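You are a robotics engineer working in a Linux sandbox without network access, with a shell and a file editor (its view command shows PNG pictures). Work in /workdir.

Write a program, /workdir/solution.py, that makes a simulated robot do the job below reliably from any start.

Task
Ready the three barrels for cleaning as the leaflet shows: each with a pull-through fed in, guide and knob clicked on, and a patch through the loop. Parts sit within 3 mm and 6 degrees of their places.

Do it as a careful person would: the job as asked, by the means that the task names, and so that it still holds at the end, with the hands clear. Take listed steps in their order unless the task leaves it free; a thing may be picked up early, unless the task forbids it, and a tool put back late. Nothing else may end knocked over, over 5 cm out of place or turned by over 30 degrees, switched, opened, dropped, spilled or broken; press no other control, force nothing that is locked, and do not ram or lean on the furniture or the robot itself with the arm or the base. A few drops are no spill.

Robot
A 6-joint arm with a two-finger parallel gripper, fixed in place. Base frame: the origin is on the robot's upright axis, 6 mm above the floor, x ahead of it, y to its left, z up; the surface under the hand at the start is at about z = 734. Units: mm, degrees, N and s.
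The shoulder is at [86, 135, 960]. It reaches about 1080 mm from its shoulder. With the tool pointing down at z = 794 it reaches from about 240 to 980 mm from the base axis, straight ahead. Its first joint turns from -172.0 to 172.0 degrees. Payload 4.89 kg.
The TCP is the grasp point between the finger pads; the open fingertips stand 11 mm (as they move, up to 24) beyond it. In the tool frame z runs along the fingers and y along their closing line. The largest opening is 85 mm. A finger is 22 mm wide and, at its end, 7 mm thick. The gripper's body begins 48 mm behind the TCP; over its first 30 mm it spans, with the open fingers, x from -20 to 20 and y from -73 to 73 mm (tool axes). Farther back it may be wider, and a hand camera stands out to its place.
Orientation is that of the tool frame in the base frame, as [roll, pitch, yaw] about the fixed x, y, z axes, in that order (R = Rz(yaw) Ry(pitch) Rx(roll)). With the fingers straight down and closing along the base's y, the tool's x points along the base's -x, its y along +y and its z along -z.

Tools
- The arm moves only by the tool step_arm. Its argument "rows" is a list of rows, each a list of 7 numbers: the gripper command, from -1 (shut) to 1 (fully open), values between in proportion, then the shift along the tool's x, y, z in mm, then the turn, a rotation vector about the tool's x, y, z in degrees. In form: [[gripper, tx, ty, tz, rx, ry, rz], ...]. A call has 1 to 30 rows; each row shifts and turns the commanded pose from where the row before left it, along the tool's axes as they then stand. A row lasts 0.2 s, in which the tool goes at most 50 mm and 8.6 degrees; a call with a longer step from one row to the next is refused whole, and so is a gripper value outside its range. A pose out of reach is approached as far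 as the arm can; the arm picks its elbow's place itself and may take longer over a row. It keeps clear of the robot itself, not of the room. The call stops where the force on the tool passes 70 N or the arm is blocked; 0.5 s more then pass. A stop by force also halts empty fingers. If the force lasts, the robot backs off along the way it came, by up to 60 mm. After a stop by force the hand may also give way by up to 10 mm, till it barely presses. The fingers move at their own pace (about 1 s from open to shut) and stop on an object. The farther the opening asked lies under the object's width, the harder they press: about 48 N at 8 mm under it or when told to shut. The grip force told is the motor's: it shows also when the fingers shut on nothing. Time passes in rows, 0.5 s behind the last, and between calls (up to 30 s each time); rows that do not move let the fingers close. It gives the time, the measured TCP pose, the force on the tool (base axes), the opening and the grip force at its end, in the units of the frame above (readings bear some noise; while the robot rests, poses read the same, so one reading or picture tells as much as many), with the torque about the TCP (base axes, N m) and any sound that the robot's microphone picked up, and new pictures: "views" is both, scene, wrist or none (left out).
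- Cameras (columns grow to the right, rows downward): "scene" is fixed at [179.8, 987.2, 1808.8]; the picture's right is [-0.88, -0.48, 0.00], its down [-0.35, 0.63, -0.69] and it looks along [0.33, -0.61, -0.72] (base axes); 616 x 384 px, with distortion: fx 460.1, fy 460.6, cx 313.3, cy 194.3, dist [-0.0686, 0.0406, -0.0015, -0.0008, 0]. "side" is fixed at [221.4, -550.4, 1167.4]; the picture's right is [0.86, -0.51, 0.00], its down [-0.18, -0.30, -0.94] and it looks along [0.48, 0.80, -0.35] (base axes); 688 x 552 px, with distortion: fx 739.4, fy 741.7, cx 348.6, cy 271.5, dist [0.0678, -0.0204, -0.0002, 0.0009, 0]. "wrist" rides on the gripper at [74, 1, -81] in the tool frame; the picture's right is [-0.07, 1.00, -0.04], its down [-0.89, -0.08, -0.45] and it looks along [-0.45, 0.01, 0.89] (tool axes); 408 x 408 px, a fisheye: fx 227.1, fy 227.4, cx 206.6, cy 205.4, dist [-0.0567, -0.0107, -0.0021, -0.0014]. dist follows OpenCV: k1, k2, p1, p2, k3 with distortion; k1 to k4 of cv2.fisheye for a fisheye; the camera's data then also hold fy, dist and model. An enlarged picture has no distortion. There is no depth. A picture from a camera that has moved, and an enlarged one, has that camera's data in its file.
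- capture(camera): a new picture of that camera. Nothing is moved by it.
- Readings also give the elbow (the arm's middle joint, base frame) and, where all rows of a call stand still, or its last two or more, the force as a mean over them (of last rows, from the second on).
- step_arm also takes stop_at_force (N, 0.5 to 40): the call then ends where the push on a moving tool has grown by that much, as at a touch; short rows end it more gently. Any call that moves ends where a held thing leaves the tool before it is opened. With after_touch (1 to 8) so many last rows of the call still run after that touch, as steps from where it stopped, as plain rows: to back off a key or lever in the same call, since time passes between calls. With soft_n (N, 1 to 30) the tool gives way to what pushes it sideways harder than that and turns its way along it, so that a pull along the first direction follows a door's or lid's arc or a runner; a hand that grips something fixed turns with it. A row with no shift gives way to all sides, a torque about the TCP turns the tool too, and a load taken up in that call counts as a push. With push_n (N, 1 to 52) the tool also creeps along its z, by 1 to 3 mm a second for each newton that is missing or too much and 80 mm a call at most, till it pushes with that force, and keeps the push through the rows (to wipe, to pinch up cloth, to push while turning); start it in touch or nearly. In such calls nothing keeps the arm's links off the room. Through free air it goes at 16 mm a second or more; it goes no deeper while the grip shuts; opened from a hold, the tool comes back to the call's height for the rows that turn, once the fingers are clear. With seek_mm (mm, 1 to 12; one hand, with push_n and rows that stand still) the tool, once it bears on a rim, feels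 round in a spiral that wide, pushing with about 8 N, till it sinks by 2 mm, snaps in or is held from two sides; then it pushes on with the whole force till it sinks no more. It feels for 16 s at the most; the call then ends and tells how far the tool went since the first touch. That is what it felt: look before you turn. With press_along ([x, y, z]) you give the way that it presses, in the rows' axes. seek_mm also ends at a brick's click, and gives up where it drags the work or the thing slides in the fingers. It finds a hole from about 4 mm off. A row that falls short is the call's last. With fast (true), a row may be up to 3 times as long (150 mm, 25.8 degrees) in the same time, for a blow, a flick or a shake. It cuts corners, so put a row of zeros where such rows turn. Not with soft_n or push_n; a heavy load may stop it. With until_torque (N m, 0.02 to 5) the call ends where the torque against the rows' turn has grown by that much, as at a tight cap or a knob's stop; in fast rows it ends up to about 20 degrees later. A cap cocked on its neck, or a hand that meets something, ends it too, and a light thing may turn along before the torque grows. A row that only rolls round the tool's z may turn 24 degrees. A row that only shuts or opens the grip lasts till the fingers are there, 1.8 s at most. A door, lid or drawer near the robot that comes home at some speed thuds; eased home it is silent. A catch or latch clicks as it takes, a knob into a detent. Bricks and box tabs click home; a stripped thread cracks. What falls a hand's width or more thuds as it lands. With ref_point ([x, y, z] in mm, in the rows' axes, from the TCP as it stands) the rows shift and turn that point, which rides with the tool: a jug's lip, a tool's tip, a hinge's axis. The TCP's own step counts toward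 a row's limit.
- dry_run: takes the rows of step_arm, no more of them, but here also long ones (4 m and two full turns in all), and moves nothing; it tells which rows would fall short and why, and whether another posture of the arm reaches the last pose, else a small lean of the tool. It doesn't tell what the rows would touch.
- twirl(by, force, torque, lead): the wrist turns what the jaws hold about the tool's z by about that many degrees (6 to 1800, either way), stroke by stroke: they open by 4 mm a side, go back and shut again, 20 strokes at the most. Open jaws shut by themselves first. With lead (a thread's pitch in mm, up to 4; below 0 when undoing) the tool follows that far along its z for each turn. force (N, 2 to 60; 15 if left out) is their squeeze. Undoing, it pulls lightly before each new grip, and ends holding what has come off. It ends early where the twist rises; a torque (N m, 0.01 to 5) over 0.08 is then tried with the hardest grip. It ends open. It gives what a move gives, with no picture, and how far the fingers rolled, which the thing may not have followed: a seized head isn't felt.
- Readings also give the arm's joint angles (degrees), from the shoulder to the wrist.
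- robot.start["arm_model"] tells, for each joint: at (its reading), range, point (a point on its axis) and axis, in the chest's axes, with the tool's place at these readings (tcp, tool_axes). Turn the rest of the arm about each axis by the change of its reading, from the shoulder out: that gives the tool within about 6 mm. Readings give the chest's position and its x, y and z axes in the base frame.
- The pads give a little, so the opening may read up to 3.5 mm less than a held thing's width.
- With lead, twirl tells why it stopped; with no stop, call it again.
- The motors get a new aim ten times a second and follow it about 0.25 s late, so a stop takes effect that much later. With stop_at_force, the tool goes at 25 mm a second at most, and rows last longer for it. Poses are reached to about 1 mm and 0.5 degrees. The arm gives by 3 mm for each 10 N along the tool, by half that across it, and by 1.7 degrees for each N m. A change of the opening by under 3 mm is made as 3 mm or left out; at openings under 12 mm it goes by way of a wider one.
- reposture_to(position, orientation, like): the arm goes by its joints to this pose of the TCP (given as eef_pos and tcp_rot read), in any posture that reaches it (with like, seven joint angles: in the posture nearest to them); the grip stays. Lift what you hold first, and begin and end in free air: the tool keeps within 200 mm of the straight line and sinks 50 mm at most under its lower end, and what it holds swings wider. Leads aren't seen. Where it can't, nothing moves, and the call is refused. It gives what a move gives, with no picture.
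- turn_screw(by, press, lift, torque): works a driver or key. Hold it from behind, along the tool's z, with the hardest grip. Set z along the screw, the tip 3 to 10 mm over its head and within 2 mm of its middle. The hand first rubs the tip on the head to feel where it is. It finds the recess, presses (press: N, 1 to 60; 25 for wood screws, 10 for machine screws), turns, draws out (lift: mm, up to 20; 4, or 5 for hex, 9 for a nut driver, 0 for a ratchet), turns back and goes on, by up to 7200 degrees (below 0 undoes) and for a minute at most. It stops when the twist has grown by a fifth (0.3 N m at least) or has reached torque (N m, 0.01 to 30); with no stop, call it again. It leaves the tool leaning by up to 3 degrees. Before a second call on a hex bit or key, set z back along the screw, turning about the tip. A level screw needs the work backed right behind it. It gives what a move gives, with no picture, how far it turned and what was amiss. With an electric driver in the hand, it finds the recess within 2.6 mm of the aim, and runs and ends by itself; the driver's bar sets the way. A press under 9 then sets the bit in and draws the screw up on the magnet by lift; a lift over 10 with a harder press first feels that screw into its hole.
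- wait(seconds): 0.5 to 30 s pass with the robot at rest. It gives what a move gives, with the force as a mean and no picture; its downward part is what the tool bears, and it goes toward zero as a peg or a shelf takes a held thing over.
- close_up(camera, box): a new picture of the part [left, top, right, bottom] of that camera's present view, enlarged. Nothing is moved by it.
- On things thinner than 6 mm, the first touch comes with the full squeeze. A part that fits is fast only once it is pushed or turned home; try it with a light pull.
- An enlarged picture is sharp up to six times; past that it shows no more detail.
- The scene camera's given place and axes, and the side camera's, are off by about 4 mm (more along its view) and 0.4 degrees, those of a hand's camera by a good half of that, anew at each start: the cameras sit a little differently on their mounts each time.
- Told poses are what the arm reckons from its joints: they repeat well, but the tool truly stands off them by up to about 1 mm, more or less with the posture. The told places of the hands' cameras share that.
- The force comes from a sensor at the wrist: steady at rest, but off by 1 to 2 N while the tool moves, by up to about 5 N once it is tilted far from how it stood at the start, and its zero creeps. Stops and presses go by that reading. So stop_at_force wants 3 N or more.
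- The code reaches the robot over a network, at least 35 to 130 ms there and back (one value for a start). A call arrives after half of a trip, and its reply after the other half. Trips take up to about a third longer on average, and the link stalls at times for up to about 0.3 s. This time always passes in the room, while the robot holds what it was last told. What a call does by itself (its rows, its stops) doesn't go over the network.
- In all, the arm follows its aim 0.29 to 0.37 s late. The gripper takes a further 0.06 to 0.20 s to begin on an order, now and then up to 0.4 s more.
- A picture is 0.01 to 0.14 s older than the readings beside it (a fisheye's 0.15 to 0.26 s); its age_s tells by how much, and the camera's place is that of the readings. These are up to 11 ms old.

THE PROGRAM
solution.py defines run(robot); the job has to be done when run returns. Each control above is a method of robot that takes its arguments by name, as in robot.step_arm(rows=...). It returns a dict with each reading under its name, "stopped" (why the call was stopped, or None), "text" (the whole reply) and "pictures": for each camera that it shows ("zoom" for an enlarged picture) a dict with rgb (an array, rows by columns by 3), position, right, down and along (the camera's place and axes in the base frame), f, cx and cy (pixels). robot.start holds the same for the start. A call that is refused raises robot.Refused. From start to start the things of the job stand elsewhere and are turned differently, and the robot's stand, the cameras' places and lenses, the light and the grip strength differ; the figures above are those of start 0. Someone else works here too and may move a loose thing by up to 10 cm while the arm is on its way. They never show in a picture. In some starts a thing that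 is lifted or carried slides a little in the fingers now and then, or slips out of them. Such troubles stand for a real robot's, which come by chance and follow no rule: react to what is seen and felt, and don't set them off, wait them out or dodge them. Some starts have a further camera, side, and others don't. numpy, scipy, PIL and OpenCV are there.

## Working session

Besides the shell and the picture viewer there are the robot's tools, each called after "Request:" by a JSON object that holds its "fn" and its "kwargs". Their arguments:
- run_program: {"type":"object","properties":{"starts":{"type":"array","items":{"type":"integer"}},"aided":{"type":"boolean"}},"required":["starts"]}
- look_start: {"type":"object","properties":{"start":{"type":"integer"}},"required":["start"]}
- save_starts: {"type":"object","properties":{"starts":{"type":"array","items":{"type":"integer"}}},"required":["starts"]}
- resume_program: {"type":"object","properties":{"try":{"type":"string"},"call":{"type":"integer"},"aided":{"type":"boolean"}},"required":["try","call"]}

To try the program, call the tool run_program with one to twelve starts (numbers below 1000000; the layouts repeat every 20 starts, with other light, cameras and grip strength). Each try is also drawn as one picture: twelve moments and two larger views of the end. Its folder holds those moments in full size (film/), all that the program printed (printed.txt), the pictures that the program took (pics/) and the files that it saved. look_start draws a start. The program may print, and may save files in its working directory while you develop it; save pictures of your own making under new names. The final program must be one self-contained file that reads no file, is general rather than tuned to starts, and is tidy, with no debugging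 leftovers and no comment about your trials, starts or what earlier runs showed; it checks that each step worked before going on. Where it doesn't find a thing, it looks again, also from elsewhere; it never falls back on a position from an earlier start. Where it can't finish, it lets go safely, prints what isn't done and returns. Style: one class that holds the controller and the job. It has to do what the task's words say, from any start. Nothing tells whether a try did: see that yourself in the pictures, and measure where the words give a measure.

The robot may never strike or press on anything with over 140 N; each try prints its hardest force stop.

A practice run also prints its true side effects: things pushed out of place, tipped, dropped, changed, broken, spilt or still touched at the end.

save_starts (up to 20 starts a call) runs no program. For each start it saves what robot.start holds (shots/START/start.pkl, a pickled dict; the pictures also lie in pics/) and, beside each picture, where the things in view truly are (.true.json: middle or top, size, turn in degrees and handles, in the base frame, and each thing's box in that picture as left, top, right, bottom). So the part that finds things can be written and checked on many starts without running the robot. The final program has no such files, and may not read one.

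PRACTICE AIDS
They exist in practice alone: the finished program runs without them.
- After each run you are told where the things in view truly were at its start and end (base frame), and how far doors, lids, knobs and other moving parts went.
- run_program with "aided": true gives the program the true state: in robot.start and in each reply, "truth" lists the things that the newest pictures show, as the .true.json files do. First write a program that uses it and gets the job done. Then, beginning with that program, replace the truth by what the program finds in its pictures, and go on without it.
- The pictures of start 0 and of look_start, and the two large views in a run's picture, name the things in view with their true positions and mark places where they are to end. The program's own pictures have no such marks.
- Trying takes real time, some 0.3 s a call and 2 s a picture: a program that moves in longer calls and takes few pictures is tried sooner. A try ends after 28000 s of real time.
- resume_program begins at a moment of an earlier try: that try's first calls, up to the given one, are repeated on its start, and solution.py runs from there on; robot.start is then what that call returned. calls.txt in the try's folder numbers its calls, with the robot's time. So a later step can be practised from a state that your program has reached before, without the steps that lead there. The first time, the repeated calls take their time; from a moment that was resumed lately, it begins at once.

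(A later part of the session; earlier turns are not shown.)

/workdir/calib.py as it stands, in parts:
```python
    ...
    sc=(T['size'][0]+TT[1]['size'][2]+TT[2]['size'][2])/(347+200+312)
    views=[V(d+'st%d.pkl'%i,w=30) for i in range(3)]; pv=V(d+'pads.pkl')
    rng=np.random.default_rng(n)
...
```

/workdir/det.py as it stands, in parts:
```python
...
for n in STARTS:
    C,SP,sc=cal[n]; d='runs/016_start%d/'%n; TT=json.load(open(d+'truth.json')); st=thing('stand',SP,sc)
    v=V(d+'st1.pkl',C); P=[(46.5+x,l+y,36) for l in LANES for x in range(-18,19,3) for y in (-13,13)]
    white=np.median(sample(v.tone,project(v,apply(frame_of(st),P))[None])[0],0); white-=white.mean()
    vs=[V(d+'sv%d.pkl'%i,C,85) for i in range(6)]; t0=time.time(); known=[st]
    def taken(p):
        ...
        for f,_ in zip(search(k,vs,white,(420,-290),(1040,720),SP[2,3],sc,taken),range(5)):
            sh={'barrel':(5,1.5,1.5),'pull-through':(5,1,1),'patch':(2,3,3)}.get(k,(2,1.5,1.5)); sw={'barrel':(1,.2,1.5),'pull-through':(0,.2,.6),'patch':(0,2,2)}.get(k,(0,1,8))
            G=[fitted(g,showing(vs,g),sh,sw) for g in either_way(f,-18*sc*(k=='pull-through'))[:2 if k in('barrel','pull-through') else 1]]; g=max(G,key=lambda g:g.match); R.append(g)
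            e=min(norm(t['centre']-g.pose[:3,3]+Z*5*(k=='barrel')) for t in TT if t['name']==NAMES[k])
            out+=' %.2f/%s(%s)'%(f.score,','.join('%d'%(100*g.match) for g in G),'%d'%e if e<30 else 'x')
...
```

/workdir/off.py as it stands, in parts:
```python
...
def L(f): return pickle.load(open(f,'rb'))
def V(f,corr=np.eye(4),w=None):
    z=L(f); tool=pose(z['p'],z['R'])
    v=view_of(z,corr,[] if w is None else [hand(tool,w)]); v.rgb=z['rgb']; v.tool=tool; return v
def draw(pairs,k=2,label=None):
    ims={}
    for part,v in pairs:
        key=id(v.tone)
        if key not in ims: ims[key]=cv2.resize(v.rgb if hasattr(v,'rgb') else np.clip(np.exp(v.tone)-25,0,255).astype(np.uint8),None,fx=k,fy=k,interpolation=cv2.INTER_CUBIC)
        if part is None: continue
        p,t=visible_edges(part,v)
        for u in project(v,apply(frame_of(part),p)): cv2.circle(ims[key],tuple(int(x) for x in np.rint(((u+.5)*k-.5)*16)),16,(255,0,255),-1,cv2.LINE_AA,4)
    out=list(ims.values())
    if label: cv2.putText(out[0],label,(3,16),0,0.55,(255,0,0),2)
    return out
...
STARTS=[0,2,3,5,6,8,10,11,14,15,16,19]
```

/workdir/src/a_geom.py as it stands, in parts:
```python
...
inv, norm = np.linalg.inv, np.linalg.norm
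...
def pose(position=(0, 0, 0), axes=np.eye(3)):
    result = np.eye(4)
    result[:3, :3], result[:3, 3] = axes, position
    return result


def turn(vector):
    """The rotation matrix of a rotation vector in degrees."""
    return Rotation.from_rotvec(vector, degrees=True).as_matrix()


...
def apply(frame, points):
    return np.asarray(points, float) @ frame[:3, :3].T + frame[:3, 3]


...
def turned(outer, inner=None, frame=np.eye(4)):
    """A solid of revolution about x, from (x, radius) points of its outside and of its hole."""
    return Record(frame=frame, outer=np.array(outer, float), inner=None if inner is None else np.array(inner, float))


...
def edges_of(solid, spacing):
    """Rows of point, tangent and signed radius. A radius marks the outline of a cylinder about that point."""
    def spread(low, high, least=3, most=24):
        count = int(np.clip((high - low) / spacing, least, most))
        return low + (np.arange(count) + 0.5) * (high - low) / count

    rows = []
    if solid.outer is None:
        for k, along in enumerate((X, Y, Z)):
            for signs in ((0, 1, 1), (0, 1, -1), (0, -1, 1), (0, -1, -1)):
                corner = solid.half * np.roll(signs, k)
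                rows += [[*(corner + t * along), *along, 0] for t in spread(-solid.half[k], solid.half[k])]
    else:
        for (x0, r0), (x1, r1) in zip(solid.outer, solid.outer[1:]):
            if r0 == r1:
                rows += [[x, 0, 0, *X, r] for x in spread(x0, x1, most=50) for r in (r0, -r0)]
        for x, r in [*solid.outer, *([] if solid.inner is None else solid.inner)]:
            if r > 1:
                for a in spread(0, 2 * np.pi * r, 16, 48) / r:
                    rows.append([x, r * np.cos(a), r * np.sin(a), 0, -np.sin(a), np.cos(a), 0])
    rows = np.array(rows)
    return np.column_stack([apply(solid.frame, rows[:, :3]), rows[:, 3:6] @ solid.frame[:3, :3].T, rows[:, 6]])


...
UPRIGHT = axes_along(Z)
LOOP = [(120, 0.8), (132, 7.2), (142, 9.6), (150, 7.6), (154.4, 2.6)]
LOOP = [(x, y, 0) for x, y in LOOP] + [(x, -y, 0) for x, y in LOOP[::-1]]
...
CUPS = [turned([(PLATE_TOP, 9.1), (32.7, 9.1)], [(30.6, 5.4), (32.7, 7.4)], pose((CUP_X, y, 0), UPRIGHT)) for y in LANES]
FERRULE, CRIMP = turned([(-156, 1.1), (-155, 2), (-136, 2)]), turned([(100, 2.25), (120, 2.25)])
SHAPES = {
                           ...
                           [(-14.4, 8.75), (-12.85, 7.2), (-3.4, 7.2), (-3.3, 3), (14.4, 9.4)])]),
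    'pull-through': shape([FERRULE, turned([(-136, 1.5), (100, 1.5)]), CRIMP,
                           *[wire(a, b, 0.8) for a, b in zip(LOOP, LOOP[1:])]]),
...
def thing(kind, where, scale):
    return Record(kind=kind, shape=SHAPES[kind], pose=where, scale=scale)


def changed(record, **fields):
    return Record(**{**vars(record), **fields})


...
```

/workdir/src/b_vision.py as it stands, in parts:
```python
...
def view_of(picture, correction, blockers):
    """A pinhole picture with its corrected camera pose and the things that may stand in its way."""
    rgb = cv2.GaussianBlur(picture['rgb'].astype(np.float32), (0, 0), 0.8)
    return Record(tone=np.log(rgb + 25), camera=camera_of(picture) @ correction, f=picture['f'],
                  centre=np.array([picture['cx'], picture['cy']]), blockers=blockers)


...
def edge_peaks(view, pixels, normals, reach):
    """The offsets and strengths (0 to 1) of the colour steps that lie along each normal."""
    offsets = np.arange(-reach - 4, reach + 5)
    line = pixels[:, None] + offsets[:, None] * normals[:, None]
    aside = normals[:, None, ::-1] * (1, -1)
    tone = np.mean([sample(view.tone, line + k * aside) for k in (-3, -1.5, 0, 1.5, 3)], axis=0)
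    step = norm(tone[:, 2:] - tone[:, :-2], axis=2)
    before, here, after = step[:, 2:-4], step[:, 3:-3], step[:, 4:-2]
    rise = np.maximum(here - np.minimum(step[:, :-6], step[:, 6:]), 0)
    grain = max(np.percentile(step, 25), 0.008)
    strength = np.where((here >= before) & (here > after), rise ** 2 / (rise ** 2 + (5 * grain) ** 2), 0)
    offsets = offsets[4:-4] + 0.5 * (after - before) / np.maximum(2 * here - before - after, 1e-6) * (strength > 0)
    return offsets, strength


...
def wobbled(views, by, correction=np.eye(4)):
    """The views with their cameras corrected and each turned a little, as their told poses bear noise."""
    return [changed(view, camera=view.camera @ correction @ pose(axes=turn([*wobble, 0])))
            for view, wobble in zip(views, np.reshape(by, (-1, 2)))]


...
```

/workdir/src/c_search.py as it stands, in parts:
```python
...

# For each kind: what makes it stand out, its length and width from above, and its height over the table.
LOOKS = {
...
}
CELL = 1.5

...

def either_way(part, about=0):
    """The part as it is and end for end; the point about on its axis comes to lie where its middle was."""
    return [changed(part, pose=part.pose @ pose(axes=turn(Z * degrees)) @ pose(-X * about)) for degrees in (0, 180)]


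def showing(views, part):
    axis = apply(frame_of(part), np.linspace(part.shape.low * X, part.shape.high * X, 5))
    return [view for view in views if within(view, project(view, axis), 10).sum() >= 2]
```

View /workdir/v/m.png

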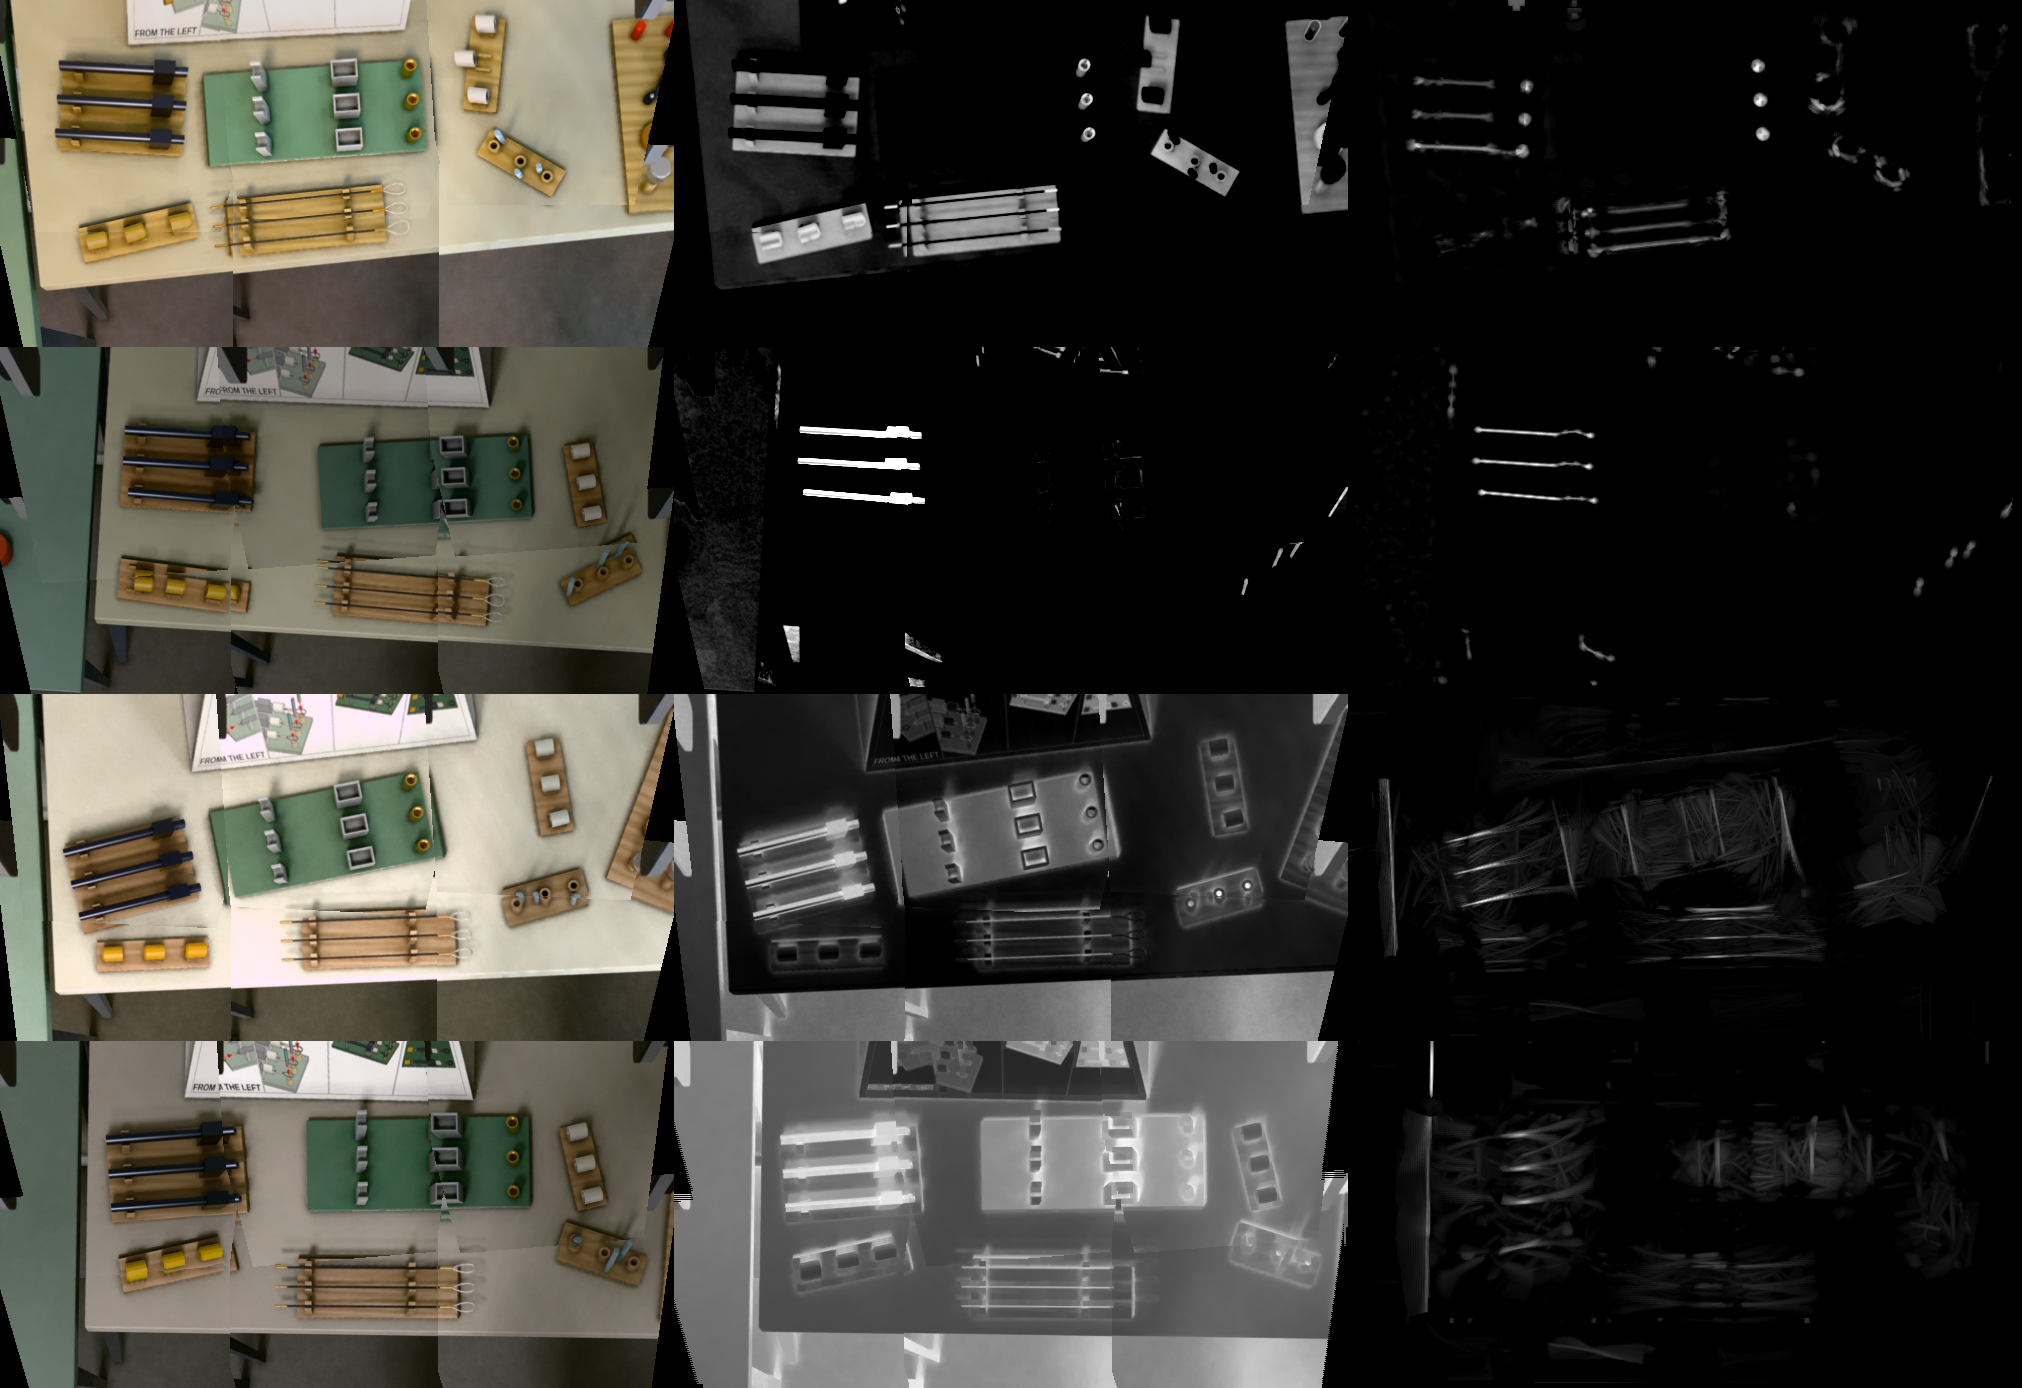

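```bash
cd /workdir && python3 - <<'EOF'
s=open('src/c_search.py').read()
a=s.index("# For each kind"); b=s.index("CELL = 1.5")
s=s[:a]+'''def greenness(r, g, b):
    return np.clip(np.log(g / r), 0, 0.5)


def darkness(r, g, b):
    return -np.log(r)


def matt_darkness(r, g, b):
    """Darkness with narrow highlights filled in."""
    return cv2.morphologyEx(np.nan_to_num(darkness(r, g, b)), cv2.MORPH_CLOSE, np.ones((5, 5))) + 0 * r


def whiteness(r, g, b):
    return np.log(np.minimum(r, b))


def yellowness(r, g, b):
    """How much more yellow a colour is than the wooden racks, which make up most of what is yellowish."""
    yellow = 0.4 * (np.minimum(r, 1.4 * g) + g) - b
    wood = np.percentile(yellow[yellow > 5], 60) if (yellow > 5).any() else 0
    return np.log(np.maximum(yellow - min(wood, 45), 0) + 30)


def blueness(r, g, b):
    return np.clip(np.log(b / np.maximum(r, 0.9 * g)) - 0.03, 0, 0.1) * (g > 0.8 * np.nanmedian(g))


# For each kind: what makes it stand out, its length and width from above, and its height over the table.
LOOKS = {
    'stand': (greenness, 346, 146, 12),
    'barrel': (matt_darkness, 200, 14, 29),
    'pull-through': (darkness, 236, 4, 23),
    'guide': (whiteness, 31, 22, 20),
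    'knob': (yellowness, 33, 22, 20),
    'patch': (blueness, 14, 14, 36),
}
'''+s[b:]
s=s.replace('''def either_way(part, about=0):
    """The part as it is and end for end; the point about on its axis comes to lie where its middle was."""
    return [changed(part, pose=part.pose @ pose(axes=turn(Z * degrees)) @ pose(-X * about)) for degrees in (0, 180)]
''','''def either_way(part):
    """The part as it is, and end for end."""
    return [part, changed(part, pose=part.pose @ pose(axes=turn(Z * 180)))]
''')
open('src/c_search.py','w').write(s)
s=open('src/a_geom.py').read()
s=s.replace("LOOP = [(120, 0.8), (132, 7.2), (142, 9.6), (150, 7.6), (154.4, 2.6)]","LOOP = [(138, 0.8), (150, 7.2), (160, 9.6), (168, 7.6), (172.4, 2.6)]")
s=s.replace("turned([(-156, 1.1), (-155, 2), (-136, 2)]), turned([(100, 2.25), (120, 2.25)])","turned([(-138, 1), (-137, 2), (-118, 2)]), turned([(118, 2.25), (138, 2.25)])").replace("turned([(-136, 1.5), (100, 1.5)])","turned([(-118, 1.5), (118, 1.5)])")
s=s.replace("spread(x0, x1, most=50)","spread(x0, x1)")
open('src/a_geom.py','w').write(s)
s=open('src/b_vision.py').read()
s=s.replace("""    rgb = cv2.GaussianBlur(picture['rgb'].astype(np.float32), (0, 0), 0.8)
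    return Record(tone=np.log(rgb + 25), camera""","""    tone = np.log(cv2.GaussianBlur(picture['rgb'].astype(np.float32), (0, 0), 0.8) + 50)
    streaks = cv2.blur(tone, (1, 7))
    grain = max(np.percentile(norm(streaks[:, 2:] - streaks[:, :-2], axis=2), 35), 0.005)
    return Record(tone=tone, grain=grain, camera""")
s=s.replace("    grain = max(np.percentile(step, 25), 0.008)\n","").replace("(5 * grain) ** 2","(4 * view.grain) ** 2")
open('src/b_vision.py','w').write(s)
s=open('off.py').read().replace("np.exp(v.tone)-25","np.exp(v.tone)-50"); open('off.py','w').write(s)
s=open('det.py').read().replace("either_way(f,-18*sc*(k=='pull-through'))","either_way(f)").replace("'pull-through':(0,.2,.6)","'pull-through':(20,.2,.6)").replace("'patch':(2,3,3)","'patch':(3,3,3)")
s=s.replace("t['centre']-g.pose[:3,3]+","t['centre']-apply(g.pose,X*18*sc*(k=='pull-through'))+")
open('det.py','w').write(s)
EOF
python3 det.py
```

```text
0 barr  0.55/42,42(x) 0.40/46,86(2) 0.37/54,80(2) 0.37/40,33(x) 0.32/53,82(2) |0 pull  0.30/62,82(1) 0.28/56,51(x) 0.26/60,78(1) 0.26/19,32(x) 0.24/44,42(x)
0 guid  0.67/86(0) 0.66/88(1) 0.65/86(0) 0.30/37(x) |0 knob  0.83/77(1) 0.82/74(0) 0.78/85(0) |0 patc  0.06/84(1) 0.05/66(6) 0.05/81(1)
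2 barr  0.32/49,91(2) 0.25/47,46(x) 0.25/50,86(3) 0.22/20,26(x) 0.22/36,35(x) |2 pull  0.38/38,39(21) 0.32/63,82(2) 0.28/39,33(x) 0.27/35,28(x) 0.24/58,82(3)
2 guid  0.68/84(1) 0.65/85(1) 0.54/87(1) 0.46/46(x) 0.27/36(x) |2 knob  0.60/82(2) 0.59/70(3) |2 patc  0.04/48(x) 0.04/77(2) 0.04/31(x) 0.04/25(x) 0.04/39(x)
3 barr  0.57/48,85(2) 0.55/54,84(2) 0.52/41,88(2) 0.38/37,47(x) 0.38/41,44(x) |3 pull  0.37/56,74(1) 0.34/15,24(16) 0.32/54,75(0) 0.32/54,79(2) 0.31/42,38(x)
3 guid  0.58/83(2) 0.57/90(3) 0.39/91(3) 0.31/35(x) 0.30/0(x) |3 knob  0.92/64(1) 0.80/72(1) 0.73/82(1) |3 patc  0.05/80(3) 0.04/76(4) 0.04/91(4)
5 barr  0.32/49,92(2) 0.27/24,22(x) 0.26/48,90(0) 0.22/18,32(x) 0.21/44,92(2) |5 pull  0.37/57,84(2) 0.37/66,83(1) 0.32/56,80(2) 0.30/31,31(25) 0.20/19,22(x)
5 guid  0.67/88(0) 0.63/93(0) 0.58/96(0) 0.36/48(x) 0.36/42(x) |5 knob  0.61/73(1) 0.56/77(0) 0.53/81(0) |5 patc  0.05/67(8) 0.05/74(6) 0.04/70(7) 0.04/60(8) 0.04/73(7)
6 barr  0.46/45,79(3) 0.45/49,84(2) 0.44/45,84(2) 0.29/33,34(x) 0.27/27,31(x) |6 pull  0.37/63,73(1) 0.35/28,31(25) 0.29/55,72(1) 0.25/25,33(x) 0.18/36,37(x)
6 guid  0.47/78(1) 0.45/76(1) 0.27/78(1) 0.23/50(x) 0.20/27(x) |6 knob  0.60/60(1) 0.53/58(2) |6 patc  0.05/74(0) 0.04/87(0) 0.03/84(0)
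8 barr  0.43/50,92(1) 0.40/51,92(0) 0.37/49,91(0) 0.28/42,43(x) 0.24/41,44(x) |8 pull  0.38/36,24(11) 0.38/22,21(x) 0.33/66,81(0) 0.29/61,79(0) 0.28/42,50(x)
8 guid  0.59/82(2) 0.39/81(3) 0.31/77(3) 0.24/69(x) 0.24/57(x) |8 knob  0.34/76(0) 0.26/68(5) 0.21/38(x) 0.18/58(x) 0.18/53(6) |8 patc  0.06/90(3) 0.05/88(0) 0.04/87(0)
10 barr  0.48/44,87(2) 0.44/52,89(2) 0.42/49,85(3) 0.36/37,40(x) 0.20/33,32(x) |10 pull  0.40/45,35(10) 0.38/56,77(1) 0.36/48,76(1) 0.22/17,30(x) 0.21/15,9(x)
10 guid  0.62/81(1) 0.54/59(x) 0.54/82(1) 0.36/82(1) 0.30/45(x) |10 knob  0.56/66(3) 0.52/72(3) 0.51/77(3) 0.25/43(x) 0.23/45(x) |10 patc  0.05/87(3) 0.04/81(0) 0.03/86(1) 0.02/62(16)
11 barr  0.41/48,46(x) 0.35/55,86(0) 0.35/57,88(0) 0.34/58,86(0) 0.26/33,33(x) |11 pull  0.41/26,27(x) 0.35/55,83(1) 0.33/55,85(1) 0.33/58,84(1) 0.28/49,35(x)
11 guid  0.63/86(1) 0.62/87(1) 0.60/82(2) 0.26/63(x) |11 knob  0.66/78(1) 0.64/74(2) 0.54/85(2) |11 patc  0.03/78(5) 0.03/71(8) 0.03/92(2) 0.02/85(6)
14 barr  0.39/48,91(2) 0.37/51,94(2) 0.34/50,90(2) 0.22/41,29(x) 0.19/29,32(x) |14 pull  0.37/52,73(3) 0.36/55,81(2) 0.34/55,80(3)
14 guid  0.63/85(0) 0.55/82(0) 0.45/80(1) 0.39/33(x) |14 knob  0.60/75(1) 0.60/77(1) 0.55/75(1) |14 patc  0.06/85(1) 0.06/91(0) 0.06/90(2)
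15 barr  0.50/54,80(1) 0.50/51,83(2) 0.38/48,83(2) 0.33/40,43(x) 0.21/53,51(x) |15 pull  0.31/59,85(0) 0.31/63,86(1) 0.26/66,85(0) 0.24/26,25(x) 0.15/50,39(x)
15 guid  0.63/76(0) 0.63/79(1) 0.51/77(1) |15 knob  0.70/79(3) 0.58/79(3) 0.55/67(4) |15 patc  0.05/90(0) 0.05/83(2) 0.05/93(2)
16 barr  0.52/45,81(2) 0.47/42,87(2) 0.36/48,87(2) 0.24/18,14(x) 0.23/24,26(x) |16 pull  0.40/53,74(2) 0.39/56,73(2) 0.24/42,35(x) 0.22/55,70(2) 0.18/36,40(x)
16 guid  0.86/78(0) 0.66/78(1) 0.64/80(0) |16 knob  0.72/62(2) 0.64/55(2) 0.58/81(0) |16 patc  0.06/59(6) 0.05/84(2) 0.05/90(0)
19 barr  0.40/52,86(2) 0.39/57,83(2) 0.39/52,90(1) 0.27/31,43(x) 0.27/40,35(x) |19 pull  0.42/53,80(2) 0.41/56,82(3) 0.40/56,83(2) 0.31/14,12(x) 0.27/59,55(x)
19 guid  0.60/87(1) 0.59/88(1) 0.57/87(1) 0.28/31(x) 0.26/36(x) |19 knob  1.02/68(0) 0.96/67(2) 0.91/70(0) |19 patc  0.04/58(11) 0.04/75(2) 0.04/81(7) 0.04/86(4)
3.7640323638916016
```

```bash
cd /workdir && cat > t.py <<'EOF'
from off import *
cal=L('cal.pkl'); R={0:[],1:[],2:[]}
def mean(Ms): return pose(np.mean([m[:3,3] for m in Ms],0),Rotation.from_matrix([m[:3,:3] for m in Ms]).mean().as_matrix())
for n in STARTS:
    C,SP,sc=cal[n]; d='runs/016_start%d/'%n; st=thing('stand',SP,sc)
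    al=[V(d+'st%d.pkl'%i,C,30) for i in range(3)]+[V(d+'sv%d.pkl'%i,C,85) for i in range(6)]
    mount=mean([inv(v.tool)@v.camera for v in al]); vs0=al[:3]+showing(al[3:],st)
    for mode in R:
        vs=[changed(v,camera=[v.camera,v.tool@mount,mean([v.camera,v.tool@mount])][mode]) for v in vs0]
        def sg(q):
            s=changed(st,pose=st.pose@pose(q[:3],turn(Z*q[3])),scale=st.scale*(1+q[4]))
            return [(s,v) for v in wobbled(vs,q[11:],pose(q[5:8],turn(q[8:11])))]
        q,m=fit(sg,[.5,.5,.5,.2,.002,.5,.5,.5,.1,.1,.1]+[.1]*2*len(vs)); R[mode].append([m,np.sqrt(np.mean(q[11:]**2))])
for k in R: print(k,np.mean(R[k],0)*100)
print(np.array([[*L('shots/%d/start.pkl'%n)['chest position'],*L('shots/%d/start.pkl'%n)['arm_model']['point'][0],*L('shots/%d/start.pkl'%n)['joint angles'][3:],*L('shots/%d/start.pkl'%n)['tcp_rot']] for n in (1,2,3,4,5,6,28,48)]))
EOF
python3 t.py; grep -h "" runs/00[5-9]_start0/printed.txt | grep -i -o "'[A-Za-z]*top[^']*'" | sort | uniq -c | head
```

```text
0 [81.66  4.44]
1 [81.62  4.26]
2 [81.67  4.06]
[[  -0.1    0.1  960.    60.     0.     0.   104.7  105.5   90.    -0.4 -180.     0.  -179.9]
 [  -0.    -0.1  959.9   60.     0.     0.    96.2  106.1   89.9   24.8  179.9   -0.1 -180. ]
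 [  -0.2    0.   960.    60.     0.     0.   100.   104.9   90.2   19.1 -179.9    0.2 -179.8]
 [   0.2   -0.   960.1   60.     0.     0.   109.   111.4   90.    -6.9 -180.    -0.1  180. ]
 [   0.    -0.1  960.    60.     0.     0.    98.7   97.9   90.   -11.7  180.     0.1 -180. ]
 [  -0.1   -0.   960.2   60.     0.     0.   101.5  110.1   90.     4.7  180.     0.1  180. ]
 [  -0.1   -0.   960.    60.     0.     0.   122.7  107.9   90.   -21.1  180.     0.1 -179.9]
 [   0.    -0.1  959.8   60.     0.     0.    96.6  109.4   90.    30.6  180.     0.1 -179.9]]
      2 'stopped in row 12: the force on the tool changed by as much '
      1 'stopped in row 17: the force on the tool changed by as much '
      1 'stopped'
```

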